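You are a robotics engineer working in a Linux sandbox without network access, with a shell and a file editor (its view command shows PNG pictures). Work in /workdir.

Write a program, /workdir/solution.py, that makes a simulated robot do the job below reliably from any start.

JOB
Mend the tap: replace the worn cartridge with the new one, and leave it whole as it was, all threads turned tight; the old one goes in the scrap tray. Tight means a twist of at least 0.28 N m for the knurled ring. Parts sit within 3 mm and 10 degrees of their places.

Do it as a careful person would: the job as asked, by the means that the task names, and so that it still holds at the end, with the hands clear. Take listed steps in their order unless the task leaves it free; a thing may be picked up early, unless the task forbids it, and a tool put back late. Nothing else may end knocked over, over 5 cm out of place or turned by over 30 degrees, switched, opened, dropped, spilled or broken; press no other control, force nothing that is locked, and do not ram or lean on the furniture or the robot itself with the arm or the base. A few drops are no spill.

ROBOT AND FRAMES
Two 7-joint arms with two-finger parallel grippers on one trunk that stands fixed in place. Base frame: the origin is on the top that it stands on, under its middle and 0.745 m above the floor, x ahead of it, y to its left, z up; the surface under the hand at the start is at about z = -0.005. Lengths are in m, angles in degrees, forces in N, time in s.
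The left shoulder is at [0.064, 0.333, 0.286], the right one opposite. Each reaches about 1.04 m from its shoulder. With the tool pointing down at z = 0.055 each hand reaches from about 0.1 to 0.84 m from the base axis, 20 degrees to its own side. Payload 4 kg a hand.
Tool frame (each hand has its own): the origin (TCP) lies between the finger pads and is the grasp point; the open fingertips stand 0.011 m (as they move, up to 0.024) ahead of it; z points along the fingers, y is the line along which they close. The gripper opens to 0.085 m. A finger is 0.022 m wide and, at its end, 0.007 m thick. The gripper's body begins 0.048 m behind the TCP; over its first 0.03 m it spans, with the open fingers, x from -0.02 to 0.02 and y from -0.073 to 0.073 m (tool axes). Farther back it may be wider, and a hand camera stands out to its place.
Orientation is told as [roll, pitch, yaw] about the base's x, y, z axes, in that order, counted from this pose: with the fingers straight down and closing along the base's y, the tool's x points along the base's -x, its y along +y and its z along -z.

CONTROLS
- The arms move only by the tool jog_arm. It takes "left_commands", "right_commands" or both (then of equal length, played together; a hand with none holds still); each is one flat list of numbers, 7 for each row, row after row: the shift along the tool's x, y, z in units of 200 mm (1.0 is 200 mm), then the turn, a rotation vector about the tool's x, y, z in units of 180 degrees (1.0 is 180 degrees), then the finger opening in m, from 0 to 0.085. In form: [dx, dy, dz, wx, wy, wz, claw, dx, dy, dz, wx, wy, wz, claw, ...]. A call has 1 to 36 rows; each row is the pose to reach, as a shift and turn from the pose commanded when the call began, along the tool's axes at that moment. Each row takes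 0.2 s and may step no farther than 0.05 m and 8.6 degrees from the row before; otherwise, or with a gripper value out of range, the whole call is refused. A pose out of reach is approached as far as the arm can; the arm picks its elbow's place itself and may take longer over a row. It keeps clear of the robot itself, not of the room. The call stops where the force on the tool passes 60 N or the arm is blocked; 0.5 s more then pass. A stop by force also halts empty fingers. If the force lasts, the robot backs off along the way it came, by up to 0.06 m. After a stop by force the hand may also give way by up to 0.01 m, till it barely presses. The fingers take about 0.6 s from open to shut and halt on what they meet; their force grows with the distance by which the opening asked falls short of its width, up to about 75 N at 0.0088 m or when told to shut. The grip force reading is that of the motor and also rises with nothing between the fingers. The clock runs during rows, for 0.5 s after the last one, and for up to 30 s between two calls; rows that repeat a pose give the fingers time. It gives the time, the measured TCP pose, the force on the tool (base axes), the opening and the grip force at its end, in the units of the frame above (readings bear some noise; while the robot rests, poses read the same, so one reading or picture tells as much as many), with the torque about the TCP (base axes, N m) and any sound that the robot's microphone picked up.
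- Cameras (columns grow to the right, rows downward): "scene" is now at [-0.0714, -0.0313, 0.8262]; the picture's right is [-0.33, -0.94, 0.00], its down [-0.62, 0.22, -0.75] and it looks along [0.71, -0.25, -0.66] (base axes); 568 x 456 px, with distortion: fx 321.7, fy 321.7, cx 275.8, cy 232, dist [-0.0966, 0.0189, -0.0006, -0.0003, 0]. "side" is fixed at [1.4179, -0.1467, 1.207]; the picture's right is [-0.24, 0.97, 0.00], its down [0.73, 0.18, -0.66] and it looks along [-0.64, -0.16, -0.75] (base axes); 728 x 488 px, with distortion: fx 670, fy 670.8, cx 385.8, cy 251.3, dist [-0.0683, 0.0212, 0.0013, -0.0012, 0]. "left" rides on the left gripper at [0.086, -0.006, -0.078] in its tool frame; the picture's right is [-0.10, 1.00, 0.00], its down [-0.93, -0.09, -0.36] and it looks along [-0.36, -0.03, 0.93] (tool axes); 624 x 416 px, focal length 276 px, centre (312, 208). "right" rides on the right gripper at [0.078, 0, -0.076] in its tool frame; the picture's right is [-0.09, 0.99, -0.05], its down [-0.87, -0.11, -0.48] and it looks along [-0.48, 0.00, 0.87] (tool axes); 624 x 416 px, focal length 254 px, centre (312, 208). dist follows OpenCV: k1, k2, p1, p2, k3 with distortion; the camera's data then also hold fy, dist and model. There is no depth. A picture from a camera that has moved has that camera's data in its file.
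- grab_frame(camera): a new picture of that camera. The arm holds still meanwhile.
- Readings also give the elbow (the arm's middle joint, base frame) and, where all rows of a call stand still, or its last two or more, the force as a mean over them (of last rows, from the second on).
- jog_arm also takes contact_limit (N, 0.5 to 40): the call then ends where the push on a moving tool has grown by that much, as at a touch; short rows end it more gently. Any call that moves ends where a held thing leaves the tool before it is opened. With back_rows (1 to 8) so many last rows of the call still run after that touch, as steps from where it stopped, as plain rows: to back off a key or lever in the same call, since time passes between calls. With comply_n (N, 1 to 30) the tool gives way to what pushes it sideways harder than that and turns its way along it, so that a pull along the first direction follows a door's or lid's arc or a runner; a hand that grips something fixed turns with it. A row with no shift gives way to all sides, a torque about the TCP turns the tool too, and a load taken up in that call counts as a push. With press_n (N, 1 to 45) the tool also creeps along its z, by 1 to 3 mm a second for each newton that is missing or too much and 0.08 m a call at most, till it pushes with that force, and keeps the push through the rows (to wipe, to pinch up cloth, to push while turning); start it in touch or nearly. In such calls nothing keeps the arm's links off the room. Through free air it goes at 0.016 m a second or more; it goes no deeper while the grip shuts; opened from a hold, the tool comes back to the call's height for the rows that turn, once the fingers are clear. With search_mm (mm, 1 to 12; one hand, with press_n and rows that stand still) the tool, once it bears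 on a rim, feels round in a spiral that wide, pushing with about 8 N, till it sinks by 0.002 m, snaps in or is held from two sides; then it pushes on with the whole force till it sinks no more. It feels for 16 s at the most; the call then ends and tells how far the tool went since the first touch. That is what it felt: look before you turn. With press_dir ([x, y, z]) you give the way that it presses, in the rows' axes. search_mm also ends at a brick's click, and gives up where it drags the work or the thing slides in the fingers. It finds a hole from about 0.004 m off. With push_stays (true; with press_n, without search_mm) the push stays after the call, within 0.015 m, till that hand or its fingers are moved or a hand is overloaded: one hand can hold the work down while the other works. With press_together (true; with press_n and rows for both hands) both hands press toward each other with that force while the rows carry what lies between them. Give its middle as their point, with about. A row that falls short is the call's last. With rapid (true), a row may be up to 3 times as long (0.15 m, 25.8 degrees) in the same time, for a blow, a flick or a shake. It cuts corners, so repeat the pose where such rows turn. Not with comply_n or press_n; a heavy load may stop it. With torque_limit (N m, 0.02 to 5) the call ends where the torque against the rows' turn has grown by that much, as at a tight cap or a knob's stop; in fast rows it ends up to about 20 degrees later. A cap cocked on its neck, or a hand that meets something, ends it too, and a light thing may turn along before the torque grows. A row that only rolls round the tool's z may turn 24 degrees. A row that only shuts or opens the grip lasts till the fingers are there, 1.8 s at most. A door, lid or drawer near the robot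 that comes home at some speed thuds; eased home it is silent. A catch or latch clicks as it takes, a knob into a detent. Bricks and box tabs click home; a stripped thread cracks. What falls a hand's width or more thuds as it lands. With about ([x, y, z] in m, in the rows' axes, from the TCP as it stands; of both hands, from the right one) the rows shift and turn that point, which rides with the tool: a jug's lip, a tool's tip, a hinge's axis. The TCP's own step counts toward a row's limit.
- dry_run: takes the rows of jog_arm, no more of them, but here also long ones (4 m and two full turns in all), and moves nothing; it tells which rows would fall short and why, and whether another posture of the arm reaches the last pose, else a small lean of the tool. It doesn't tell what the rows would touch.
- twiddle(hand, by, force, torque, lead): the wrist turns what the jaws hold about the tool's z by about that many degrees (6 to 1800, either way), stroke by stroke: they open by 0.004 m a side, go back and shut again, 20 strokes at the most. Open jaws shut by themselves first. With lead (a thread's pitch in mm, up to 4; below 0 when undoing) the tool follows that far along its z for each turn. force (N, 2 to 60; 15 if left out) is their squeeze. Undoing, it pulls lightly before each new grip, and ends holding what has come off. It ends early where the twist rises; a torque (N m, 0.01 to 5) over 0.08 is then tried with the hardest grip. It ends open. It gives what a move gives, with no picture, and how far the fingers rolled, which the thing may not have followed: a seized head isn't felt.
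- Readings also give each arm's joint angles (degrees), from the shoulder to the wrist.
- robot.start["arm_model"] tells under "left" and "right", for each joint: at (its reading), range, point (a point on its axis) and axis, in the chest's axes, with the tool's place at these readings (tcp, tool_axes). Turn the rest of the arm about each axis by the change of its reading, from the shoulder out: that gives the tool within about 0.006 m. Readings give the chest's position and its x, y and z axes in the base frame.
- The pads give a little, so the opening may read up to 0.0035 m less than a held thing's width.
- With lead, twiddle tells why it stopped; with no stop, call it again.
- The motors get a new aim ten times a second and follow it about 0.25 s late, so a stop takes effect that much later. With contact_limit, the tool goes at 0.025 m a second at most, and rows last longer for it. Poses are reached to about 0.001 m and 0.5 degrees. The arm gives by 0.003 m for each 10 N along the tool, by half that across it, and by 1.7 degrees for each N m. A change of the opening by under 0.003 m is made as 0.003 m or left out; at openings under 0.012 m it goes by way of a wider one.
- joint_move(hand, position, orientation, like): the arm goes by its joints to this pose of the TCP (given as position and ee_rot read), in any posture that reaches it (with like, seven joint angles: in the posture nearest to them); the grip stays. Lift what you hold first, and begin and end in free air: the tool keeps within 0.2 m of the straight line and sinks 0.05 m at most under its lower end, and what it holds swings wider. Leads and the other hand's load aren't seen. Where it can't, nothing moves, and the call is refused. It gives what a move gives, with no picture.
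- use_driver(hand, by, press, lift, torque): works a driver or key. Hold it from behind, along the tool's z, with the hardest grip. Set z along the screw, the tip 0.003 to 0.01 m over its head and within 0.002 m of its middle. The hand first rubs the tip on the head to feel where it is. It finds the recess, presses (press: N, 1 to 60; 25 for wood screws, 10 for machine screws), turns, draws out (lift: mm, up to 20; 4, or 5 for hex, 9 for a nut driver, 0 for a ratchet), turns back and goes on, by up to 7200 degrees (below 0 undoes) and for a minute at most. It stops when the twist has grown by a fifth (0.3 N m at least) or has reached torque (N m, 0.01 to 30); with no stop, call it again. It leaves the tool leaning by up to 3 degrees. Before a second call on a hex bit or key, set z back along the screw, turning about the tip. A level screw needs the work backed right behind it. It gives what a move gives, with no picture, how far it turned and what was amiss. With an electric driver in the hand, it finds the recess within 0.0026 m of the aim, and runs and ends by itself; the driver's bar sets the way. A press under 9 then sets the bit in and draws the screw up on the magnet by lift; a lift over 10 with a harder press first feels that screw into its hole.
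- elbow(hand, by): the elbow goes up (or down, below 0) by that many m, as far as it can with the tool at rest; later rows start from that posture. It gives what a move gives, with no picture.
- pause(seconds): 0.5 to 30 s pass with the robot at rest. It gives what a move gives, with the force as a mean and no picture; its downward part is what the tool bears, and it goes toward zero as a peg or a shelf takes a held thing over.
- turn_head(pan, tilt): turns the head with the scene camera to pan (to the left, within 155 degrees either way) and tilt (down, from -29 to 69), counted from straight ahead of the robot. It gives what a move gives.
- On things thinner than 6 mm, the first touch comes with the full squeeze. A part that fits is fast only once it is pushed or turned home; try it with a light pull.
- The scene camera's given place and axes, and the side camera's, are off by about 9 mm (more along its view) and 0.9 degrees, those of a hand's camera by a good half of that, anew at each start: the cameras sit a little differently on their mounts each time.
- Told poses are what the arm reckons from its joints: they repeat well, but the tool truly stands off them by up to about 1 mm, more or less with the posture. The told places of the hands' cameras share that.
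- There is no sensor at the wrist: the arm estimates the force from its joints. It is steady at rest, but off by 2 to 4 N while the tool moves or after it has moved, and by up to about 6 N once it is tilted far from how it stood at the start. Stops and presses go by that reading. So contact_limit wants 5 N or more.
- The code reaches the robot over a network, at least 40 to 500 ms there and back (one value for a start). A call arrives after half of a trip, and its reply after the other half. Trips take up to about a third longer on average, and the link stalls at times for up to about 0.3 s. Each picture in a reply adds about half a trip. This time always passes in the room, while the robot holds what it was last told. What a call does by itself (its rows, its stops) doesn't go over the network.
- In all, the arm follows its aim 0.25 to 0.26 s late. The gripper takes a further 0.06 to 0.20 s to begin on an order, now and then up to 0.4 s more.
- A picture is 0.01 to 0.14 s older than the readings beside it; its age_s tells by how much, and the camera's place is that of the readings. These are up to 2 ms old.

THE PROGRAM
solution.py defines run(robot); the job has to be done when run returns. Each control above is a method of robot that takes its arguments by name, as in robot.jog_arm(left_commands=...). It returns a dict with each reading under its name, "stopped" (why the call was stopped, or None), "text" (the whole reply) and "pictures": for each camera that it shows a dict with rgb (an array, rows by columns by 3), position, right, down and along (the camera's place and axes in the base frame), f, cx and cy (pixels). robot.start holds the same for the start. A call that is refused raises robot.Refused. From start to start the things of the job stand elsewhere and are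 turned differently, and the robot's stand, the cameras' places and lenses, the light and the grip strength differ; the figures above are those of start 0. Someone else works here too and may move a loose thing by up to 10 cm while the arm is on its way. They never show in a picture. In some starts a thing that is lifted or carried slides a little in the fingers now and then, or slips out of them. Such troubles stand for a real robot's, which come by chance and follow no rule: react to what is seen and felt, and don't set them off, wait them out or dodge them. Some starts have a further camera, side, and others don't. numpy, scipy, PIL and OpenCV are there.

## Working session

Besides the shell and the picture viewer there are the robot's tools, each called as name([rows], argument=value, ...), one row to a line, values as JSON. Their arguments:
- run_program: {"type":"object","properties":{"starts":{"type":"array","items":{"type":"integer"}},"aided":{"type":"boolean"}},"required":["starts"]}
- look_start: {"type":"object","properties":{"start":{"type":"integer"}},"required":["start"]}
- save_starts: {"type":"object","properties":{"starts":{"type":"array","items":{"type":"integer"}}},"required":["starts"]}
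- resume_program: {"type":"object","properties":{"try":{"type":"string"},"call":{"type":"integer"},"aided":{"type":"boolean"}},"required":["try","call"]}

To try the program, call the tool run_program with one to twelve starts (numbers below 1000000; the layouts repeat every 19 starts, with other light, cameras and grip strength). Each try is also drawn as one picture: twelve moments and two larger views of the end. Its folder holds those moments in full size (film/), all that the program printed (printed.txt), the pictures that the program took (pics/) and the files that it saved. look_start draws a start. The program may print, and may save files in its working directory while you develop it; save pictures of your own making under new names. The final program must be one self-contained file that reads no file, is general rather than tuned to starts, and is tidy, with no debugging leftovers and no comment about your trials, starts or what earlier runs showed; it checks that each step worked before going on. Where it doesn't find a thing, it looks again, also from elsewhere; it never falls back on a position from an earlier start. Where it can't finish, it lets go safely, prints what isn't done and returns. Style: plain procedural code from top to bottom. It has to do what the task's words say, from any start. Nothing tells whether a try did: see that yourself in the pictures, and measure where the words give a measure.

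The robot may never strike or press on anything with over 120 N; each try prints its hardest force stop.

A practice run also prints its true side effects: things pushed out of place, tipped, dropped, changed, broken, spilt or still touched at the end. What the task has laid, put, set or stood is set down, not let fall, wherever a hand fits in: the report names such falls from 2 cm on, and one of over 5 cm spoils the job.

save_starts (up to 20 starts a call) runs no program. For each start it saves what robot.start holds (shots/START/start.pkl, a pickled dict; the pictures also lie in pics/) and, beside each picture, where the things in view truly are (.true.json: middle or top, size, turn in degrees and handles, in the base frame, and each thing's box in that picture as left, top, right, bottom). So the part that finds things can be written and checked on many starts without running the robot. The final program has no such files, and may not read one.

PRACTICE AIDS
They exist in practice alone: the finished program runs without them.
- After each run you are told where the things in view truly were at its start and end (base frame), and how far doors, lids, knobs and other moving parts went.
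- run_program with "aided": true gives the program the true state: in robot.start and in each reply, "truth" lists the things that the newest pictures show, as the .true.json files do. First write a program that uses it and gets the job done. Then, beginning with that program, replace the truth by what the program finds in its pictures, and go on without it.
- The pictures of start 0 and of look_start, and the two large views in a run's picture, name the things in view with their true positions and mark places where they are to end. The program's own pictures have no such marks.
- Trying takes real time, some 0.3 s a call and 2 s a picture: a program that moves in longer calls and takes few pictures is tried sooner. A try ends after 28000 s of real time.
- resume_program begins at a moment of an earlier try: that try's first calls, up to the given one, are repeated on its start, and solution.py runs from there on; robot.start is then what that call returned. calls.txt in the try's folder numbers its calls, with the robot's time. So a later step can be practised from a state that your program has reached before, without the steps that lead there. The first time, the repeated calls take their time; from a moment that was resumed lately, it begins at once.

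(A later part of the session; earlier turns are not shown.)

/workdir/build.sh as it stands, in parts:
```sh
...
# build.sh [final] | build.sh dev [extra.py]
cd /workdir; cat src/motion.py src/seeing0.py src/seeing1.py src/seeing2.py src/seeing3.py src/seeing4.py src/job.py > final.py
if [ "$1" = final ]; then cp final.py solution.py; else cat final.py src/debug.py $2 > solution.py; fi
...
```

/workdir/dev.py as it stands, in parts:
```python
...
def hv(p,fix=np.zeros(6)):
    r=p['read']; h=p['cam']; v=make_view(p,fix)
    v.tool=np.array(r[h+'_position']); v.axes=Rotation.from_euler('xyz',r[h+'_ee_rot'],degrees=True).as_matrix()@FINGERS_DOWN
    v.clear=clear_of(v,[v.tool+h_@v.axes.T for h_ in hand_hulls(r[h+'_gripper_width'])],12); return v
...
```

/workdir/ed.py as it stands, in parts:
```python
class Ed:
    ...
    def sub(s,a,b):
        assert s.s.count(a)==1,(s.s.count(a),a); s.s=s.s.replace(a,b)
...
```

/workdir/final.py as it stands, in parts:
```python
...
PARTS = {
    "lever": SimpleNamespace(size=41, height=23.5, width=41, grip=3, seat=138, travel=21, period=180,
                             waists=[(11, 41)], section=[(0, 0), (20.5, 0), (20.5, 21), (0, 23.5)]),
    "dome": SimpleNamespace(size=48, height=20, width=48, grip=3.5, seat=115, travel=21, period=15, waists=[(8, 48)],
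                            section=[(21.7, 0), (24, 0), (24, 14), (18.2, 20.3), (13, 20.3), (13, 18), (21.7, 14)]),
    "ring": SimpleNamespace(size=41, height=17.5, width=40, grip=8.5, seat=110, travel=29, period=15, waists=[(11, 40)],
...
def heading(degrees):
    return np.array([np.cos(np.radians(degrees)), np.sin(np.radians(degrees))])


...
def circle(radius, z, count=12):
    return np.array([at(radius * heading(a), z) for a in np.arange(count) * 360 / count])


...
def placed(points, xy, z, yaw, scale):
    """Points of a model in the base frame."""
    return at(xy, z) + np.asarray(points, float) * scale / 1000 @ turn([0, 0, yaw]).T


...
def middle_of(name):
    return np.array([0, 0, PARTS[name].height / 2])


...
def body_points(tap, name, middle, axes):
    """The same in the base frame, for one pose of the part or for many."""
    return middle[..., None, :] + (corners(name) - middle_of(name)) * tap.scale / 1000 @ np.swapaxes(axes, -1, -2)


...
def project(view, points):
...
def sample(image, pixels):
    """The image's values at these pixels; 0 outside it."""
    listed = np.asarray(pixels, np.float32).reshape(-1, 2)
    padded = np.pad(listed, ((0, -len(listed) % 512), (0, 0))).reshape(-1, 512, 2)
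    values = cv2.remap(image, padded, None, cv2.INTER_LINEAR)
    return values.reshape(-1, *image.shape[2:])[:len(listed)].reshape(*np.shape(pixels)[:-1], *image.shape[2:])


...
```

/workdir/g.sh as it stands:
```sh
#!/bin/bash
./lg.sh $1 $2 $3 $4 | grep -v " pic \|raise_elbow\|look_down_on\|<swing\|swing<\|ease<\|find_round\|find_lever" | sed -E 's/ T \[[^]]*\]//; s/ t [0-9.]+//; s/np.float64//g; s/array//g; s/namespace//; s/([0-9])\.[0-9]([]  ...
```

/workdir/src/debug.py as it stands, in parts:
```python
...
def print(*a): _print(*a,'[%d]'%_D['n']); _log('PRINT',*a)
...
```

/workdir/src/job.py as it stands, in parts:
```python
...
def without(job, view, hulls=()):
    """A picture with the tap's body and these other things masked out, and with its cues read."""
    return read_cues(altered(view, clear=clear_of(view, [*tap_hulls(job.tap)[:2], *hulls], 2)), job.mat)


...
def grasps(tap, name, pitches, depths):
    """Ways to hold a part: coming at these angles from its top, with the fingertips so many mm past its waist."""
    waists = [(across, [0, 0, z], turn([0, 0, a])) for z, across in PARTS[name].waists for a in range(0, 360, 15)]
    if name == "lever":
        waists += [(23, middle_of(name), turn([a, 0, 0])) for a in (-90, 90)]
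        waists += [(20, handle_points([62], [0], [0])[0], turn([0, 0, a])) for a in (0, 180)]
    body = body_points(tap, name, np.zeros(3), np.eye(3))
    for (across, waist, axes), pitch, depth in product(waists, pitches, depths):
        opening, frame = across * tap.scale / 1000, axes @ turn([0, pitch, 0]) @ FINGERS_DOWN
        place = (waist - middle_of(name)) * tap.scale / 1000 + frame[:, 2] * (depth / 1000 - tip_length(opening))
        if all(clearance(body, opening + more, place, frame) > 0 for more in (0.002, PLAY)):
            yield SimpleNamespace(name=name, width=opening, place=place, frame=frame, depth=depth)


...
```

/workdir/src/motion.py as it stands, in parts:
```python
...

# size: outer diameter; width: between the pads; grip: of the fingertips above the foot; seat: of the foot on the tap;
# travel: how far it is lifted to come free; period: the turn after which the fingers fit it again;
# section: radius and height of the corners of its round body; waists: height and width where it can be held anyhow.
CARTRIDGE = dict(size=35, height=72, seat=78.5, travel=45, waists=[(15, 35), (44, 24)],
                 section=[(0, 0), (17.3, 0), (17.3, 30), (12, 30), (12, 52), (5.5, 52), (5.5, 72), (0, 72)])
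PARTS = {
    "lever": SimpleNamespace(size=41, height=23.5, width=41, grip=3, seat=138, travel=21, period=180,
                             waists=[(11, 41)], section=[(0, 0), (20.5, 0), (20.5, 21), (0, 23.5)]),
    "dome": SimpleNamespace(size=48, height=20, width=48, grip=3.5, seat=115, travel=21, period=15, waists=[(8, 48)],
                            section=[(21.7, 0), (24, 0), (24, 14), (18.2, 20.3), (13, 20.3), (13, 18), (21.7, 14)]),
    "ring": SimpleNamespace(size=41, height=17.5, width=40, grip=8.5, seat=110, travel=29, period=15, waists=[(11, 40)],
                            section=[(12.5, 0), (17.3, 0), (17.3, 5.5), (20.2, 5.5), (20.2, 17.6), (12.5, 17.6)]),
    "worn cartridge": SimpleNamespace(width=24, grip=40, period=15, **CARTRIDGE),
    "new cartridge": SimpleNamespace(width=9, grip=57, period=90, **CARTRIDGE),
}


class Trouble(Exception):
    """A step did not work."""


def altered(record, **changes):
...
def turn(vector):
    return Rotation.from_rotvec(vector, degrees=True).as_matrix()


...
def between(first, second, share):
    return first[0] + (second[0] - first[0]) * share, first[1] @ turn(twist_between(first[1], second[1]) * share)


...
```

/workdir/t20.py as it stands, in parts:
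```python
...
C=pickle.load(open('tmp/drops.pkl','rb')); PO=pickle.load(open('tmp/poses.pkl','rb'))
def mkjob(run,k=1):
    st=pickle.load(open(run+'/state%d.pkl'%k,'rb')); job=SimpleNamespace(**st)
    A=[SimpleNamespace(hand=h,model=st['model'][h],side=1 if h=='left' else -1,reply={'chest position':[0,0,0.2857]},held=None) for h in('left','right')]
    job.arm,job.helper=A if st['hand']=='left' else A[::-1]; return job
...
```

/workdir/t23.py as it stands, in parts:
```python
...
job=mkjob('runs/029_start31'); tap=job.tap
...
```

```bash
cd /workdir && cat lg.sh; cat t23.py; cat t20.py; ./g.sh 030_start83 325 430 leve,knur 200 | head -90
```

```text
#!/bin/bash
# lg.sh run from to things
d=$(ls -d runs/$1* | head -1); python3 - "$d" "$2" "$3" "$4" <<'P'
import sys,re
d,a,b,th=sys.argv[1:5]; n=0
for l in open(d+'/log.txt'):
    l=l.rstrip()
    if l[0].isdigit(): n=int(l.split()[0])
    if not int(a)<=n<=int(b): continue
    p=l.split(' |'); o=p[0]
    o=re.sub(r'stopped in row (\d+) \(\w+ hand\): the ',r'STOP\1 ',o).replace('on the tool changed by as much as','')
    if 'q' in th.split(',') and len(p)>1: o+=' '+p[1]
    if len(p)>2: o+=' '+' '.join(x for x in p[2].split() if x.split(':')[0] in th.split(','))
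    print(o)
P
from t20 import *
job=mkjob('runs/029_start31'); tap=job.tap
for n,tilts in (('lever',[(180,-3),(90,8),(-90,8)]),('dome',[(180,0),(90,0)]),('ring',[(180,0),(90,0)]),('new cartridge',[(180,0),(90,0)])):
  for t in tilts:
    o=''
    for yaw in (10,130):
        f=Rotation.from_euler('xyz',[*t,yaw],degrees=True).as_matrix(); m=on_tap(tap,[60,330,0]); m[2]-=air_under(tap,n,m[None],f[None])[0]; t0=time.time()
        _,g,gap,*r=max([(merit, grasp, *plan_relay(job, grasp)) for merit, grasp in best_grasps(job,n,m,f)],key=lambda plan: plan[0] + min(plan[2], 0.006))
        o+=' | d%.0f gap%.0f '%(g.depth,gap*1000)+' '.join('w%.0f/%.0f'%(x.width*1000,slant(x.frame)) for x in [g]+r)+' %.0fs'%(time.time()-t0)
    print(n,t,o,flush=True)
from dev import *
exec(compile(open('src/job.py').read(),'src/job.py','exec'))
from multiprocessing import Pool
cv2.setNumThreads(1)
C=pickle.load(open('tmp/drops.pkl','rb')); PO=pickle.load(open('tmp/poses.pkl','rb'))
def mkjob(run,k=1):
    st=pickle.load(open(run+'/state%d.pkl'%k,'rb')); job=SimpleNamespace(**st)
    A=[SimpleNamespace(hand=h,model=st['model'][h],side=1 if h=='left' else -1,reply={'chest position':[0,0,0.2857]},held=None) for h in('left','right')]
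    job.arm,job.helper=A if st['hand']=='left' else A[::-1]; return job
def one(i):
    c=C[i]; n=c['name']; job=mkjob(c['run']); s=c['fine'][0]['state']; job.tap=tap=s['tap']; job.loose.pop(n,None)
    t=c['T']['mixer tap']; tap.yaw=t['yaw']-90; tap.place=np.array(t['centre'][:2])-0.0352*tap.scale*heading(tap.yaw)
    m,f=PO[i]; t0=time.time(); l=(m-at(tap.place,tap.floor))@turn([0,0,tap.yaw])*1000
    V=[without(job,hv(p,s['fix'])) for p in c['coarse']+c['fine']]; inside=(body_points(tap,n,m,f)+m)/2
    o='%2d %-5s t%3d %-17s r%.2f blue %.1f'%(i,n[:5],c['t']['tilt'],l.round().astype(int),apart(m,shoulder(job.arm)),max(sample(v.cues['blue'],project(v,inside)).mean() for v in V))
    try: _,g,_,*r=max([(merit, grasp, *plan_relay(job.tap, grasp)) for merit, grasp in best_grasps(job,n,m,f)],key=lambda plan: plan[0] + min(plan[2], 0.006))
    except Trouble as e: return o+' '+str(e)
    p,fr=hand_pose(g,m,f); ground=body_points(tap,n,m,f)[:,2].min()
    o+=' | w%2.0f d%.0f lean%3.0f phi%4.0f acc%5.1f low%5.1f %.0fs'%(g.width*1000,g.depth,slant(fr),slant(g.frame),1000*access(job,obstacles(job,above=ground-tap.floor+0.003),g,m,f),1000*(p[2]+(hand_points(g.width)@fr[2]).min()-ground),time.time()-t0); t0=time.time()
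    if slant(g.frame)>35:
        o+=' | '+(' '.join('w%.0f phi%.0f th%.0f gap%.0f;'%(b.width*1000,slant(b.frame),np.degrees(np.arccos(a.frame[:,2]@b.frame[:,2]*0.99999)),1000*hands_gap(a,b)) for a,b in((g,r[0]),r)) if r else 'NO RELAY')+' %.0fs'%(time.time()-t0)
    return o
if __name__=='__main__':
    I=[int(a) for a in sys.argv[1:]] or list(PO)
    print('\n'.join(Pool(2).map(one,I,1)))
325 move<move_exactly<hand_over [481 81 530] [44 0 -179] F [-2 -1 -0] w 45   knur:490,97,15/42/0 leve:490,139,18/83/177
326 move<move_exactly<hand_over [480 80 530] [45 0 -179] F [-1 -0 0] w 45   knur:490,97,15/42/0 leve:490,139,18/83/177
327 move<move_exactly<hand_over [478 80 531] [45 0 -179] F [-1 -0 1] w 45   knur:490,97,15/42/0 leve:490,139,18/83/177
328 move<move_exactly<hand_over [480 -80 534] [-0 -45 90] F [-0 -1 0] w 59   knur:490,97,15/42/0 leve:490,139,18/83/177
329 move<move_exactly<hand_over [480 -80 534] [-0 -45 90] F [-0 -1 0] w 59   knur:490,97,15/42/0 leve:490,139,18/83/177
330 move<move_exactly<hand_over [480 -79 533] [-0 -45 90] F [-1 -0 2] w 59   knur:490,97,15/42/0 leve:490,139,18/83/177
331 move<move_exactly<hand_over [479 -81 533] [0 -44 90] F [-0 -1 2] w 59   knur:490,97,15/42/0 leve:490,139,18/83/177
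332 move<move_exactly<hand_over [480 10 459] [45 0 -179] F [-1 -0 1] w 45   knur:490,97,15/42/0 leve:490,139,18/83/177
333 move<move_exactly<hand_over [480 10 459] [44 0 -179] F [-0 -1 0] w 45   knur:490,97,15/42/0 leve:490,139,18/83/177
334 move<move_exactly<hand_over [479 10 461] [45 0 -179] F [-0 -1 -0] w 45   knur:490,97,15/42/0 leve:490,139,18/83/177
335 move<move_exactly<hand_over [479 -52 504] [-0 -45 90] F [-0 -0 1] w 59   knur:490,97,15/42/0 leve:490,139,18/83/177
336 slide<creep<take [479 -9 462] [-0 -45 90] F [0 -1 0] w 59   knur:490,97,15/42/0 leve:490,139,18/83/177
337 slide<take<hand_over [479 -9 462] [-0 -45 90] F [0 -1 0] w 59   knur:490,97,15/42/0 leve:490,139,18/83/177
338 grip<take<hand_over [479 -9 461] [-0 -45 90] F [-1 -1 0] w 45   knur:490,97,15/42/0 leve:490,139,18/83/177
339 grip<let_go<hand_over [479 10 461] [45 0 -179] F [-1 -1 0] w 59   knur:490,97,15/42/0 leve:490,139,18/83/177
340 slide<let_go<hand_over [479 81 531] [45 0 -179] F [-1 -0 1] w 59   knur:490,97,15/42/0 leve:490,139,18/83/177
341 slide<hand_over<turn_over [480 -80 532] [-0 -45 90] F [-0 -0 0] w 45   knur:490,97,15/42/0 leve:490,139,18/83/177
342 move<move_exactly<hand_over [480 -82 531] [-35 30 -144] F [0 -1 1] w 45   knur:490,97,15/42/0 leve:490,139,18/83/177
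343 move<move_exactly<hand_over [480 -83 530] [-0 45 -90] F [-0 -2 1] w 45   knur:490,97,15/42/0 leve:490,139,18/83/177
344 move<move_exactly<hand_over [480 80 531] [44 -0 179] F [-1 1 0] w 59   knur:490,97,15/42/0 leve:490,139,18/83/177
345 move<move_exactly<hand_over [480 81 531] [44 -0 179] F [-2 0 -0] w 59   knur:490,97,15/42/0 leve:490,139,18/83/177
346 move<move_exactly<hand_over [480 81 530] [45 0 179] F [-1 0 1] w 59   knur:490,97,15/42/0 leve:490,139,18/83/177
347 move<move_exactly<hand_over [480 -12 459] [-0 45 -90] F [-0 -1 1] w 45   knur:490,97,15/42/0 leve:490,139,18/83/177
348 move<move_exactly<hand_over [480 53 503] [44 -0 -179] F [-2 -0 0] w 59   knur:490,97,15/42/0 leve:490,139,18/83/177
349 move<move_exactly<hand_over [481 52 502] [45 -0 179] F [-0 -1 -0] w 59   knur:490,97,15/42/0 leve:490,139,18/83/177
350 move<move_exactly<hand_over [480 53 502] [45 -0 179] F [-1 0 0] w 59   knur:490,97,15/42/0 leve:490,139,18/83/177
351 slide<creep<take [480 10 460] [45 -0 179] F [-3 -1 1] w 59   knur:490,97,15/42/0 leve:490,139,18/83/177
352 slide<take<hand_over [480 10 460] [45 -0 179] F [-3 -0 1] w 59   knur:490,97,15/42/0 leve:490,139,18/83/177
353 grip<take<hand_over [480 10 460] [45 -0 179] F [-2 -0 0] w 45   knur:490,97,15/42/0 leve:490,139,18/83/177
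354 grip<let_go<hand_over [480 -12 459] [-0 45 -90] F [0 -1 1] w 59   knur:490,97,15/42/0 leve:490,139,18/83/177
355 slide<let_go<hand_over [480 -83 530] [-0 45 -90] F [-1 -0 2] w 59   knur:490,97,15/42/0 leve:490,139,18/83/177
356 slide<hand_over<turn_over [480 81 531] [45 -0 179] F [0 -0 -1] w 45   knur:490,97,15/42/0 leve:490,139,18/83/177
357 move<turn_over<stand_up [509 330 450] [0 0 -180] F [1 -0 0] w 45   knur:490,97,15/42/0 leve:490,139,18/83/177
358 move<turn_over<stand_up [510 -330 450] [0 0 -179] F [0 0 1] w 59   knur:490,97,15/42/0 leve:490,139,18/83/177
## free_place ('dome', ([0.6249, 0.2168]))
365 move<travel<hover [624 217 230] [-0 0 168] F [0 0 0] w 45   knur:490,97,15/42/0 leve:490,139,18/83/177
366 move<set_down<park [623 217 52] [-0 -0 168] F [0 -0 0] w 45   knur:490,97,15/42/0 leve:490,139,18/83/177
367 slide<creep<touch_down [623 218 28] [-0 -0 168] F [-0 0 -0] w 45 STOP13   knur:490,97,15/42/0 leve:490,139,18/83/177
368 slide<creep<touch_down [623 218 28] [0 0 168] F [-1 1 2] w 45   knur:490,97,15/42/0 leve:490,139,18/83/177
370 grip<let_go<park [623 218 28] [-0 -0 168] F [-0 0 -0] w 58   knur:490,97,15/42/0 leve:490,139,18/83/177
371 slide<let_go<park [623 217 67] [-0 0 168] F [0 0 -0] w 58   knur:490,97,15/42/0 leve:490,139,18/83/177
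## still_there ('dome', np.True_)
## STAGE drop 2 372
373 move<rise<fetch [623 217 231] [-0 0 168] F [-0 -0 1] w 58   leve:490,139,18/83/177
## spot ('lever', None)
## spot ('lever', None)
## spot ('lever', None)
## spot ('lever', None)
## spot ('lever', None)
## spot ('lever', None)
## spot ('lever', None)
## spot ('lever', None)
## PRINT Trying to drop 2: the lever is not to be found.
391 move<travel<hover [405 246 231] [0 0 -146] F [0 0 0] w 84   leve:490,139,18/83/177
## track_slab (place=([0.4049, 0.2456]), yaw=(33.330262299441834), floor=(0.005783499677451802), scale=(0.9468412096142301))
393 move<take_off<put_aside [404 245 231] [0 0 -146] F [0 0 -0] w 52   knur:490,97,15/42/0 leve:490,139,18/83/177
394 move<come_over<take_off [404 246 196] [-0 0 -146] F [1 0 -0] w 52   knur:490,97,15/42/0 leve:490,139,18/83/177
395 slide<creep<touch_down [404 246 162] [-0 0 -146] F [-1 -1 1] w 52   knur:490,97,15/42/0 leve:490,139,18/83/177
396 move<move_exactly<squeeze [404 246 162] [0 0 -146] F [-1 -1 1] w 52   knur:490,97,15/42/0 leve:490,139,18/83/177
397 move<move_exactly<squeeze [404 246 162] [0 0 -146] F [-1 -0 1] w 52   knur:490,97,15/42/0 leve:490,139,18/83/177
398 move<move_exactly<squeeze [404 246 162] [0 0 -146] F [-1 -1 1] w 52   knur:490,97,15/42/0 leve:490,139,18/83/177
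399 grip<squeeze<take_off [405 246 162] [0 0 -146] F [-1 1 0] w 8   knur:490,97,15/42/0 leve:490,139,18/83/177
400 grip<let_go<take_off [404 245 162] [0 0 -146] F [-0 0 0] w 22   knur:490,97,15/42/0 leve:490,139,18/83/177
401 slide<let_go<take_off [405 245 202] [0 0 -146] F [-0 -0 -0] w 22   knur:490,97,15/42/0 leve:490,139,18/83/177
402 move<rise<find_fallen [405 245 230] [0 0 -146] F [-0 0 -0] w 22   knur:490,97,15/42/0 leve:490,139,18/83/177
403 move<travel<hover [405 245 230] [0 0 -146] F [0 0 -0] w 85   knur:490,97,15/42/0 leve:490,139,18/83/177
## track_slab (place=([0.4052, 0.246 ]), yaw=(33.318257928890624), floor=(0.005783499677451802), scale=(0.9468412096142301))
## likely_places [[0.485, 0.11], [0.605, 0.234], [0.533, 0.146], [0.417, 0.582], [0.233, 0.358], [0.233, 0.486]]
## examine ('lever', (0.29), ([0.5203, 0.1357, 0.0177]), ([-0.052 ,  0.0059, -0.9986]), ([-0.9923,  0.1121,  0.0523]))
419 move<travel<hover [524 135 230] [0 0 158] F [0 0 -0] w 85   knur:490,97,15/42/0 leve:490,139,18/83/177
420 move<move_exactly<pick_up [524 135 91] [0 -2 158] F [0 0 0] w 53   knur:490,97,15/42/0 leve:490,139,18/83/177
421 slide<creep<take [522 136 42] [0 -2 158] F [0 -0 1] w 53 STOP23   knur:489,98,15/42/0 leve:490,139,18/83/177
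422 slide<creep<take [522 135 42] [0 -2 158] F [-1 0 5] w 53   knur:490,98,15/42/1 leve:490,139,18/83/177
423 slide<take<pick_up [522 135 42] [0 -2 158] F [-0 0 3] w 53   knur:489,98,15/42/0 leve:490,139,18/83/177
424 grip<take<pick_up [521 135 42] [0 -2 158] F [-0 0 2] w 53   knur:489,97,15/42/0 leve:490,139,18/83/177
425 slide<take<pick_up [524 134 102] [0 -2 158] F [-0 0 -0] w 53   knur:489,97,15/42/0 leve:490,139,18/83/177
## PRINT Trying to drop 2: the fingers missed the lever.
427 grip<get_clear [524 134 101] [0 -2 158] F [-0 0 -0] w 65   knur:489,97,15/42/0 leve:490,139,18/83/177
428 move<rise<get_clear [525 135 230] [-0 -0 158] F [0 0 -0] w 65   knur:489,97,15/42/0 leve:490,139,18/83/177
429 move<travel<hover [404 246 229] [0 0 -146] F [0 -0 1] w 65   knur:489,97,15/42/0 leve:490,139,18/83/177
## track_slab (place=([0.4051, 0.2457]), yaw=(33.31196644342587), floor=(0.005783499677451802), scale=(0.9468412096142301))
```

```bash
cd /workdir && grep -n "^## \(PRINT\|STAGE\|examine\|pick_up\|still_there\|free_place\|DROP\)" runs/030_start83/log.txt | sed -E 's/np.float64//g; s/array//g' | cut -c1-170 | sed -n 8,45p; ./g.sh 030_start83 135 260 leve,knur 150 | grep -v "move_exactly<hand_over\|^##" | awk '{k=$NF; if(k!=p) print; p=k}' | head -40
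```

```text
161:## still_there ('dome', np.True_)
162:## STAGE unscrew the ring 134 pop
225:## free_place ('ring', ([0.5714, 0.0502]))
235:## still_there ('ring', np.True_)
236:## STAGE drop 0 202 
246:## still_there ('lever', np.True_)
253:## free_place ('lever', ([0.4896, 0.0981]))
258:## DROP lever
261:## STAGE recover 0 220 thud
291:## examine ('lever', (0.19), ([0.5911, 0.0193, 0.0145]), ([0., 0., 1.]), ([-0.5112,  0.8594,  0.    ]))
298:## pick_up w0.039 d9 phi0
299:## free_place ('lever', ([0.4896, 0.0981]))
309:## still_there ('lever', np.True_)
310:## STAGE drop 1 261 
321:## still_there ('dome', np.True_)
332:## free_place ('dome', ([0.6249, 0.2168]))
337:## DROP dome
340:## STAGE recover 1 283 thud
370:## examine ('dome', (0.31), ([0.6248, 0.3289, 0.0183]), ([ 0.,  0., -1.]), ([-0.9257,  0.3783,  0.    ]))
379:## pick_up w0.045 d9 phi180
427:## free_place ('dome', ([0.6249, 0.2168]))
436:## still_there ('dome', np.True_)
437:## STAGE drop 2 372 
471:## PRINT Trying to drop 2: the lever is not to be found.
504:## examine ('lever', (0.29), ([0.5203, 0.1357, 0.0177]), ([-0.052 ,  0.0059, -0.9986]), ([-0.9923,  0.1121,  0.0523]))
512:## PRINT Trying to drop 2: the fingers missed the lever.
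547:## examine ('lever', (0.25), ([0.5202, 0.1358, 0.0186]), ([-0.052 ,  0.0056, -0.9986]), ([-0.993 ,  0.1061,  0.0523]))
555:## PRINT Trying to drop 2: the fingers missed the lever.
590:## examine ('lever', (0.29), ([0.5197, 0.1356, 0.0165]), ([-0.0519,  0.007 , -0.9986]), ([-0.9898,  0.1328,  0.0523]))
598:## PRINT Trying to drop 2: the fingers missed the lever.
631:## examine ('lever', (0.28), ([0.5198, 0.1358, 0.0179]), ([-0.052 ,  0.0056, -0.9986]), ([-0.9929,  0.1069,  0.0523]))
639:## PRINT Trying to drop 2: the fingers missed the lever.
672:## examine ('lever', (0.29), ([0.52  , 0.1357, 0.0178]), ([-0.052 ,  0.0057, -0.9986]), ([-0.9927,  0.1087,  0.0523]))
680:## PRINT Trying to drop 2: the fingers missed the lever.
684:## PRINT Not done: drop 2; recover 2; drop 3; recover 3; drop 4; recover 4; drop 5; recover 5; put the worn cartridge in the tray; put the new cartridge in; screw the
135 move<rise<travel [624 216 230] [0 0 169] F [1 0 0] w 59   leve:515,115,20/123/0
213 grip<squeeze<fetch [488 99 31] [0 0 -148] F [-0 -0 -0] w 39   knur:572,49,15/93/0 leve:515,116,20/123/0
214 slide<fetch<_drop [488 99 51] [0 0 -148] F [0 0 -2] w 39   knur:572,49,15/93/0 leve:515,116,40/123/0
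215 move<rise<travel [489 100 231] [0 0 -148] F [0 0 -0] w 39   knur:572,49,15/93/0 leve:515,116,220/123/0
216 move<travel<hover [489 98 230] [-0 0 151] F [0 0 -1] w 39   knur:572,49,15/93/0 leve:517,84,219/63/0
217 move<_drop [489 98 220] [-69 -0 151] F [3 0 -0] w 39   knur:572,49,15/93/0 leve:522,93,217/64/70
218 grip<_drop [489 98 220] [-69 -0 151] F [3 0 0] w 51  {'heard': 'thud'} knur:591,18,15/128/0 leve:490,139,18/83/177
```

```bash
cd /workdir && cat > t24.py <<'E'
from t20 import *
def col(i):
    c=C[i]; n=c['name']; job=mkjob(c['run']); s=c['fine'][0]['state']; job.tap=tap=s['tap']
    m,f=PO[i]
    V=[without(job,hv(p,s['fix'])) for p in c['coarse']+c['fine']]; inside=(body_points(tap,n,m,f)+m)/2
    ins2=body_points(tap,n,m,f)*0.8+m*0.2
    g=lambda k,P:[sample(v.cues[k],project(v,P)).mean() for v in V]
    return '%-5s t%3d blue %.2f brass %.2f/%.2f  med %.2f'%(n[:5],c['t']['tilt'],max(g('blue',inside)),max(g('brass',inside)),max(g('brass',ins2)),np.median(g('brass',ins2)[3:]))
print('\n'.join(sorted(Pool(2).map(col,list(PO),1))))
E
python3 t24.py | paste - - | cut -c1-130
```

```text
dome  t  0 blue 0.00 brass 0.07/0.09  med 0.02	dome  t  0 blue 0.00 brass 0.08/0.14  med 0.06
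dome  t 36 blue 0.00 brass 0.18/0.24  med 0.03	dome  t 61 blue 0.00 brass 0.04/0.07  med 0.03
dome  t 90 blue 0.00 brass 0.04/0.02  med 0.01	dome  t180 blue 0.00 brass 0.00/0.00  med 0.00
dome  t180 blue 0.00 brass 0.00/0.00  med 0.00	dome  t180 blue 0.00 brass 0.00/0.01  med 0.00
dome  t180 blue 0.00 brass 0.00/0.02  med 0.00	dome  t180 blue 0.00 brass 0.00/0.06  med 0.04
dome  t180 blue 0.00 brass 0.01/0.05  med 0.02	lever t  0 blue 0.02 brass 0.00/0.09  med 0.05
lever t  0 blue 0.03 brass 0.01/0.00  med 0.00	lever t  0 blue 0.06 brass 0.00/0.00  med 0.00
lever t 88 blue 0.00 brass 0.04/0.05  med 0.00	lever t 90 blue 0.00 brass 0.28/0.34  med 0.12
lever t177 blue 0.00 brass 0.00/0.00  med 0.00	lever t177 blue 0.00 brass 0.00/0.00  med 0.00
lever t177 blue 0.00 brass 0.00/0.00  med 0.00	lever t177 blue 0.00 brass 0.00/0.02  med 0.00
lever t177 blue 0.00 brass 0.03/0.01  med 0.00	lever t177 blue 0.00 brass 0.29/0.23  med 0.09
lever t178 blue 0.00 brass 0.47/0.66  med 0.49	new c t  0 blue 0.56 brass 0.00/0.00  med 0.00
new c t  0 blue 0.75 brass 0.00/0.01  med 0.00	new c t  0 blue 0.76 brass 0.00/0.00  med 0.00
new c t 90 blue 0.83 brass 0.00/0.00  med 0.00	new c t 90 blue 0.83 brass 0.00/0.00  med 0.00
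new c t 90 blue 0.92 brass 0.00/0.00  med 0.00	new c t 90 blue 0.93 brass 0.00/0.00  med 0.00
new c t 90 blue 0.97 brass 0.00/0.00  med 0.00	new c t 90 blue 0.99 brass 0.00/0.00  med 0.00
ring  t  0 blue 0.00 brass 0.51/0.90  med 0.81	ring  t  0 blue 0.00 brass 0.54/0.92  med 0.88
ring  t  0 blue 0.00 brass 0.71/0.94  med 0.81	ring  t  0 blue 0.00 brass 0.82/0.97  med 0.92
ring  t 64 blue 0.00 brass 0.97/0.83  med 0.69	ring  t 90 blue 0.00 brass 1.00/0.98  med 0.82
ring  t 90 blue 0.00 brass 1.00/1.00  med 0.99	ring  t180 blue 0.00 brass 0.76/0.97  med 0.92
ring  t180 blue 0.00 brass 0.77/0.91  med 0.83	worn  t  0 blue 0.00 brass 0.29/0.31  med 0.19
worn  t 90 blue 0.00 brass 0.38/0.35  med 0.27	worn  t 90 blue 0.00 brass 0.41/0.33  med 0.14
worn  t 90 blue 0.00 brass 0.79/0.70  med 0.64	
```

```bash
cd /workdir && grep -n "^## \(PRINT\|STAGE\|examine\|pick_up\|still_there\|DROP\|spot\|find_round\)" runs/030_start75/log.txt | sed -E 's/np.float64//g; s/array//g; s/namespace//' | cut -c1-150 | sed -n '/STAGE drop 0/,$p' | head -40; ./g.sh 030_start75 135 275 chro 150 | grep "chro:" | awk '{k=$NF; if(k!=p) print; p=k}' | head
```

```text
190:## STAGE drop 0 156 
195:## spot ('lever', (place=([0.5595, 0.2106]), yaw=(58.584878689619245)))
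200:## still_there ('lever', np.True_)
213:## DROP lever
215:## STAGE recover 0 174 thud thud
245:## examine ('lever', (0.17), ([0.5505, 0.1866, 0.024 ]), ([-0.7103, -0.7039,  0.    ]), ([-0.6971,  0.7034, -0.1392]))
254:## pick_up w0.022 d9 phi90
310:## still_there ('lever', np.True_)
311:## STAGE drop 1 262 
316:## find_round ('dome', (([0.6523, 0.2132]), (0.4197048277906845)))
317:## spot ('dome', None)
321:## find_round ('dome', (([0.6521, 0.2135]), (0.44727745484092324)))
322:## spot ('dome', (place=([0.6521, 0.2135]), yaw=0))
326:## find_round ('dome', (([0.6536, 0.2152]), (0.44689781121082095)))
327:## spot ('dome', (place=([0.6536, 0.2152]), yaw=0))
332:## still_there ('dome', np.True_)
337:## PRINT Trying to drop 1: the fingers missed the dome.
371:## examine ('dome', (-0.03), ([ 0.6578, -0.0704,  0.0648]), ([-0.7558,  0.6548,  0.    ]), ([-0.6548, -0.7558,  0.    ]))
380:## examine ('dome', (0.05), ([0.657 , 0.2215, 0.0037]), ([ 0., -0., -1.]), ([0.7753, 0.6316, 0.    ]))
389:## examine ('dome', (-0.03), ([0.7283, 0.3554, 0.0164]), ([0.6805, 0.7327, 0.    ]), ([-0.7327,  0.6805,  0.    ]))
399:## examine ('dome', (0.03), ([0.2965, 0.5415, 0.0165]), ([0.8392, 0.5439, 0.    ]), ([-0.5439,  0.8392,  0.    ]))
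409:## examine ('dome', (0.05), ([0.2999, 0.5356, 0.0165]), ([0.8624, 0.5063, 0.    ]), ([-0.5063,  0.8624,  0.    ]))
420:## examine ('dome', (-0.01), ([0.1924, 0.4843, 0.0228]), ([-0.8283, -0.5283,  0.1868]), ([ 0.522 , -0.6064,  0.5998]))
421:## PRINT Trying to drop 1: the dome is not to be found.
455:## examine ('dome', (-0.05), ([0.7686, 0.328 , 0.0242]), ([ 0.6541,  0.7543, -0.0567]), ([ 0.2171, -0.259 , -0.9412]))
464:## examine ('dome', (-0.06), ([0.824, 0.298, 0.054]), ([ 0.6633,  0.7082, -0.2417]), ([ 0.7149, -0.5042,  0.4846]))
473:## examine ('dome', (-0.04), ([0.8512, 0.2612, 0.0252]), ([ 0.6687,  0.7262, -0.1598]), ([ 0.7259, -0.6841, -0.0712]))
483:## examine ('dome', (0.03), ([0.2988, 0.538 , 0.0165]), ([0.8672, 0.4979, 0.    ]), ([-0.4979,  0.8672,  0.    ]))
495:## examine ('dome', (-0.01), ([0.1867, 0.4916, 0.018 ]), ([-0.8269, -0.5309,  0.1857]), ([-0.4304,  0.3848, -0.8165]))
504:## examine ('dome', (0.06), ([0.2955, 0.5423, 0.0164]), ([0.8669, 0.4985, 0.    ]), ([-0.4985,  0.8669,  0.    ]))
505:## PRINT Trying to drop 1: the dome is not to be found.
536:## examine ('dome', (-0.05), ([0.7682, 0.2625, 0.0217]), ([0.7084, 0.7058, 0.    ]), ([-0.7058,  0.7084,  0.    ]))
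545:## examine ('dome', (-0.06), ([0.7171, 0.3621, 0.0264]), ([0.6604, 0.673 , 0.3331]), ([-0.6926,  0.3745,  0.6165]))
554:## examine ('dome', (-0.05), ([0.8036, 0.2404, 0.0202]), ([ 0.6711,  0.6547, -0.3478]), ([ 0.4112, -0.719 , -0.5603]))
563:## examine ('dome', (0.06), ([0.6494, 0.2181, 0.0033]), ([0., 0., 1.]), ([0.9287, 0.3708, 0.    ]))
573:## examine ('dome', (0.0), ([0.1954, 0.4794, 0.0248]), ([-0.8276, -0.5381,  0.1598]), ([-0.3655,  0.7327,  0.5741]))
584:## examine ('dome', (0.04), ([0.2597, 0.4695, 0.0195]), ([-0.5187,  0.855 , -0.    ]), ([-0.855 , -0.5187,  0.    ]))
585:## PRINT Trying to drop 1: the dome is not to be found.
617:## examine ('dome', (-0.03), ([ 0.6633, -0.0756,  0.0681]), ([-0.7287,  0.6713,  0.1358]), ([0.5861, 0.5085, 0.6308]))
626:## examine ('dome', (0.05), ([0.6493, 0.2175, 0.0047]), ([0., 0., 1.]), ([0.9129, 0.4081, 0.    ]))
135 roll<turn_back<unscrew [409 292 142] [0 0 85] F [-0 -0 0] w 51   chro:615,129,13/-1/0
173 grip<_drop [528 169 224] [-70 0 161] F [-3 -2 0] w 51  {'the left wrist leant on something up to 19 N': '' 'heard': 'thud'} chro:1120,-246,-342/-5
174 move<travel<hover [527 170 224] [-0 -0 160] F [-0 0 0] w 51  {'the left wrist leant on something up to 15 N': '' 'heard': 'thud'} chro:1375,-405,-
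175 move<travel<hover [409 292 227] [0 -0 -122] F [0 0 0] w 51   chro:1375,-405,-733/26/0
```

```bash
cd /workdir && cat > t24.py <<'E'
from t20 import *
def col(i):
    c=C[i]; n=c['name']; job=mkjob(c['run']); s=c['fine'][0]['state']; job.tap=tap=s['tap']
    m,f=PO[i]
    V=[without(job,hv(p,s['fix'])) for p in c['coarse']+c['fine']]
    P=m+(circle(0.4*PARTS[n].size,9,24)-middle_of(n))*tap.scale/1000@f.T
    g=lambda k,V:sum(sample(v.cues[k],project(v,P)).sum() for v in V)/max(sum(sample(v.clear,project(v,P)).sum() for v in V),1)
    return '%-5s t%3d blue %.2f/%.2f brass %.2f/%.2f'%(n[:5],c['t']['tilt'],g('blue',V),g('blue',V[-1:]),g('brass',V),g('brass',V[-1:]))
print('\n'.join(sorted(Pool(2).map(col,list(PO),1))))
E
python3 t24.py | paste - - - | cut -c1-150
cat > t25.py <<'E'
from t20 import *
import re
def one(d):
    o=[]; L=open(d+'/log.txt').read().split('\n'); job=mkjob(d)
    for i,l in enumerate(L):
        if l.startswith('## still_there'):
            n=re.search(r"'(.*)'",l).group(1); k=int(L[i-1].split()[0]); p=pickle.load(open(d+'/p%03d.pkl'%k,'rb')); s=p['state']; job.tap=tap=s['tap']
            T=[t for t in p['truth'] if 'centre' in t and {'lever':'tap lever','dome':'chrome dome','ring':'knurled','new cartridge':'new c'}.get(n,'x') in t['name']]
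            if not T or T[0]['tilt']>5: continue
            t=T[0]; xy=np.array(t['centre'][:2])
            if n=='lever': xy=xy-0.0325*tap.scale*heading(t['yaw']-90)
            v=without(job,hv(p,s['fix'])); P=placed(circle(0.4*PARTS[n].size,9,24),xy,tap.floor,0,tap.scale); c=sample(v.clear,project(v,P)).sum()
            o.append((n,c,*[sample(v.cues[k],project(v,P)).sum()/max(c,1) for k in('blue','brass')]))
    return o
R=sum(Pool(2).map(one,glob.glob('runs/029*')+glob.glob('runs/030*')),[])
for n in PARTS:
    a=np.array([r[1:] for r in R if r[0]==n])
    if len(a): print(n,len(a),a.min(0),np.median(a,0),a.max(0))
E
python3 t25.py
```

```text
dome  t  0 blue 0.00/0.00 brass 0.04/0.02	dome  t  0 blue 0.00/0.00 brass 0.11/0.19	dome  t 36 blue 0.00/0.00 brass 0.03/0.13
dome  t 61 blue 0.00/0.00 brass 0.04/0.06	dome  t 90 blue 0.00/0.00 brass 0.02/0.00	dome  t180 blue 0.00/0.00 brass 0.00/0.00
dome  t180 blue 0.00/0.00 brass 0.00/0.00	dome  t180 blue 0.00/0.00 brass 0.00/0.00	dome  t180 blue 0.00/0.00 brass 0.01/0.01
dome  t180 blue 0.00/0.00 brass 0.06/0.11	dome  t180 blue 0.00/0.00 brass 0.07/0.14	lever t  0 blue 0.00/0.00 brass 0.00/0.00
lever t  0 blue 0.01/0.00 brass 0.00/0.00	lever t  0 blue 0.01/0.00 brass 0.02/0.00	lever t 88 blue 0.00/0.00 brass 0.05/0.31
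lever t 90 blue 0.00/0.00 brass 0.20/0.26	lever t177 blue 0.00/0.00 brass 0.00/0.00	lever t177 blue 0.00/0.00 brass 0.00/0.00
lever t177 blue 0.00/0.00 brass 0.00/0.00	lever t177 blue 0.00/0.00 brass 0.00/0.00	lever t177 blue 0.00/0.00 brass 0.00/0.00
lever t177 blue 0.00/0.00 brass 0.11/0.20	lever t178 blue 0.00/0.00 brass 0.29/0.08	new c t  0 blue 0.91/1.00 brass 0.00/0.00
new c t  0 blue 0.92/0.91 brass 0.00/0.00	new c t  0 blue 0.95/1.00 brass 0.00/0.00	new c t 90 blue 0.63/0.87 brass 0.00/0.00
new c t 90 blue 0.67/0.99 brass 0.00/0.00	new c t 90 blue 0.68/0.85 brass 0.00/0.00	new c t 90 blue 0.77/0.94 brass 0.00/0.00
new c t 90 blue 0.82/0.99 brass 0.00/0.00	new c t 90 blue 0.95/1.00 brass 0.00/0.00	ring  t  0 blue 0.00/0.00 brass 0.86/1.00
ring  t  0 blue 0.00/0.00 brass 0.92/1.00	ring  t  0 blue 0.00/0.00 brass 0.93/1.00	ring  t  0 blue 0.00/0.00 brass 1.00/1.00
ring  t 64 blue 0.00/0.00 brass 0.71/0.75	ring  t 90 blue 0.00/0.00 brass 0.91/0.99	ring  t 90 blue 0.00/0.00 brass 0.94/1.00
ring  t180 blue 0.00/0.00 brass 0.97/1.00	ring  t180 blue 0.00/0.00 brass 1.00/1.00	worn  t  0 blue 0.00/0.00 brass 0.31/0.27
worn  t 90 blue 0.00/0.00 brass 0.14/0.09	worn  t 90 blue 0.00/0.00 brass 0.29/0.23	worn  t 90 blue 0.00/0.00 brass 0.67/0.62multiprocessing.pool.RemoteTraceback: 
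"""
Traceback (most recent call last):
  File "/workdir/t25.py", line 4, in one
    o=[]; L=open(d+'/log.txt').read().split('\n'); job=mkjob(d)
                                                       ~~~~~^^^
  File "/workdir/t20.py", line 7, in mkjob
    st=pickle.load(open(run+'/state%d.pkl'%k,'rb')); job=SimpleNamespace(**st)
                   ~~~~^^^^^^^^^^^^^^^^^^^^^^^^^^^
FileNotFoundError: [Errno 2] No such file or directory: 'runs/029_start70/state1.pkl'
"""

The above exception was the direct cause of the following exception:

Traceback (most recent call last):
  File "/workdir/t25.py", line 15, in <module>
    R=sum(Pool(2).map(one,glob.glob('runs/029*')+glob.glob('runs/030*')),[])
          ~~~~~~~~~~~^^^^^^^^^^^^^^^^^^^^^^^^^^^^^^^^^^^^^^^^^^^^^^^^^^^
FileNotFoundError: [Errno 2] No such file or directory: 'runs/029_start70/state1.pkl'
```

```bash
cd /workdir && sed -i 's/; job=mkjob(d)$/; job=os.path.exists(d+"\/state1.pkl") and mkjob(d)/' t25.py && python3 t25.py
```

```text
lever 43 [16.  0.  0.] [24.  0.  0.] [24.    0.03  0.23]
dome 38 [0. 0. 0.] [24.    0.    0.12] [24.    0.    0.29]
ring 28 [24.    0.    0.74] [24.    0.    0.98] [24.  0.  1.]
worn cartridge 4 [0. 0. 0.] [18.24  0.    0.  ] [24.  0.  0.]
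new cartridge 14 [24.    0.81  0.  ] [24.    0.96  0.  ] [24.  1.  0.]
```

```bash
cd /workdir && cp -r src old/src_030 && python3 - <<'E'
from ed import Ed
with Ed('src/motion.py') as e:
    e.between('# size: outer diameter','class Trouble','''# size: outer diameter; width: between the pads; grip: of the fingertips above the foot; seat: of the foot on the tap;
# travel: how far it is lifted to come free; period: the turn after which the fingers fit it again;
# section: radius and height of the corners of its round body; waists: height and width where it can be held anyhow.
CARTRIDGE = dict(size=35, height=72, seat=78.5, travel=45, waists=[(15, 35), (44, 24)],
                 section=[(0, 0), (17.3, 0), (17.3, 30), (12, 30), (12, 52), (5.5, 52), (5.5, 72), (0, 72)])
PARTS = {
    "lever": SimpleNamespace(size=41, height=23.5, width=41, grip=3, seat=138, travel=21, period=180,
                             colours=["grey"], waists=[(3, 41), (11, 41)],
                             section=[(0, 0), (20.5, 0), (20.5, 21), (0, 23.5)]),
    "dome": SimpleNamespace(size=48, height=20, width=48, grip=3.5, seat=115, travel=21, period=15,
                            colours=["grey"], waists=[(8, 48)],
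                            section=[(21.7, 0), (24, 0), (24, 14), (18.2, 20.3), (13, 20.3), (13, 18), (21.7, 14)]),
    "ring": SimpleNamespace(size=41, height=17.5, width=40, grip=8.5, seat=110, travel=29, period=15,
                            colours=["brass"], waists=[(11, 40)],
                            section=[(12.5, 0), (17.3, 0), (17.3, 5.5), (20.2, 5.5), (20.2, 17.6), (12.5, 17.6)]),
    "worn cartridge": SimpleNamespace(width=24, grip=40, period=15, colours=["grey", "brass"], **CARTRIDGE),
    "new cartridge": SimpleNamespace(width=9, grip=57, period=90, colours=["blue"], **CARTRIDGE),
}


''')
with Ed('src/job.py') as e:
    e.sub('''        waists += [(23, middle_of(name), turn([a, 0, 0])) for a in (-90, 90)]
''','')
E
sed -n 36,64p src/motion.py; cat ed.py; sed -i "s/for n,tilts in (('lever',\[(180,-3),(90,8),(-90,8)\]),.*/for n,tilts in (('lever',[(0,0),(180,-3),(90,8),(-90,8)]),):/" t23.py; sed -i "s|'w%.0f/%.0f'%(x.width\*1000,slant(x.frame))|'w%.0f/%.0f/%s/%s'%(x.width*1000,slant(x.frame),(x.place*1000).round().astype(int),x.frame[:,2].round(1))|" t23.py; python3 t23.py
```

```text
TIGHT = 0.5                 # N m; well over the twist asked for, since the reading is coarse

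# size: outer diameter; width: between the pads; grip: of the fingertips above the foot; seat: of the foot on the tap;
# travel: how far it is lifted to come free; period: the turn after which the fingers fit it again;
# section: radius and height of the corners of its round body; waists: height and width where it can be held anyhow.
CARTRIDGE = dict(size=35, height=72, seat=78.5, travel=45, waists=[(15, 35), (44, 24)],
                 section=[(0, 0), (17.3, 0), (17.3, 30), (12, 30), (12, 52), (5.5, 52), (5.5, 72), (0, 72)])
PARTS = {
    "lever": SimpleNamespace(size=41, height=23.5, width=41, grip=3, seat=138, travel=21, period=180,
                             colours=["grey"], waists=[(3, 41), (11, 41)],
                             section=[(0, 0), (20.5, 0), (20.5, 21), (0, 23.5)]),
    "dome": SimpleNamespace(size=48, height=20, width=48, grip=3.5, seat=115, travel=21, period=15,
                            colours=["grey"], waists=[(8, 48)],
                            section=[(21.7, 0), (24, 0), (24, 14), (18.2, 20.3), (13, 20.3), (13, 18), (21.7, 14)]),
    "ring": SimpleNamespace(size=41, height=17.5, width=40, grip=8.5, seat=110, travel=29, period=15,
                            colours=["brass"], waists=[(11, 40)],
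                            section=[(12.5, 0), (17.3, 0), (17.3, 5.5), (20.2, 5.5), (20.2, 17.6), (12.5, 17.6)]),
    "worn cartridge": SimpleNamespace(width=24, grip=40, period=15, colours=["grey", "brass"], **CARTRIDGE),
    "new cartridge": SimpleNamespace(width=9, grip=57, period=90, colours=["blue"], **CARTRIDGE),
}


class Trouble(Exception):
    """A step did not work."""


def altered(record, **changes):
    return SimpleNamespace(**{**vars(record), **changes})

class Ed:
    def __init__(s,f): s.f=f; s.s=open(f).read()
    def __enter__(s): return s
    def __exit__(s,t,*a):
        if t is None: open(s.f,'w').write(s.s)
    def sub(s,a,b):
        assert s.s.count(a)==1,(s.s.count(a),a); s.s=s.s.replace(a,b)
    def between(s,a,b,new):
        i=s.s.index(a); j=s.s.index(b,i); s.s=s.s[:i]+new+s.s[j:]
lever (0, 0)  | d9 gap10 w20/0/[63  0 28]/[ 0.  0. -1.] 1s | d9 gap10 w42/0/[ 0  0 13]/[ 0.  0. -1.] 1s
lever (180, -3)  | d9 gap10 w42/180/[  0   0 -14]/[-0.  0.  1.] w20/90/[82  0 12]/[-1.  0. -0.] w42/0/[0 0 8]/[ 0.  0. -1.] 6s | d9 gap5 w42/180/[  0   0 -22]/[ 0. -0.  1.] w42/90/[-14  -8  -1]/[0.9 0.5 0. ] w20/0/[63  0 32]/[ 0.  0. -1.] 5s
lever (90, 8)  | d9 gap10 w42/90/[-3 13 -9]/[ 0.3 -1.  -0. ] w20/165/[68  0 -5]/[-0.3  0.   1. ] w42/0/[0 0 8]/[ 0.  0. -1.] 6s | d9 gap10 w42/90/[-3 13 -9]/[ 0.3 -1.  -0. ] w20/165/[68  0 -5]/[-0.3  0.   1. ] w42/0/[0 0 8]/[ 0.  0. -1.] 4s
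lever (-90, 8)  | d9 gap10 w42/90/[ -3 -13  -9]/[0.3 1.  0. ] w20/165/[68  0 -5]/[-0.3  0.   1. ] w42/0/[0 0 8]/[ 0.  0. -1.] 6s | d9 gap10 w42/90/[ -3 -13  -9]/[0.3 1.  0. ] w20/165/[68  0 -5]/[-0.3  0.   1. ] w42/0/[0 0 8]/[ 0.  0. -1.] 6s
```

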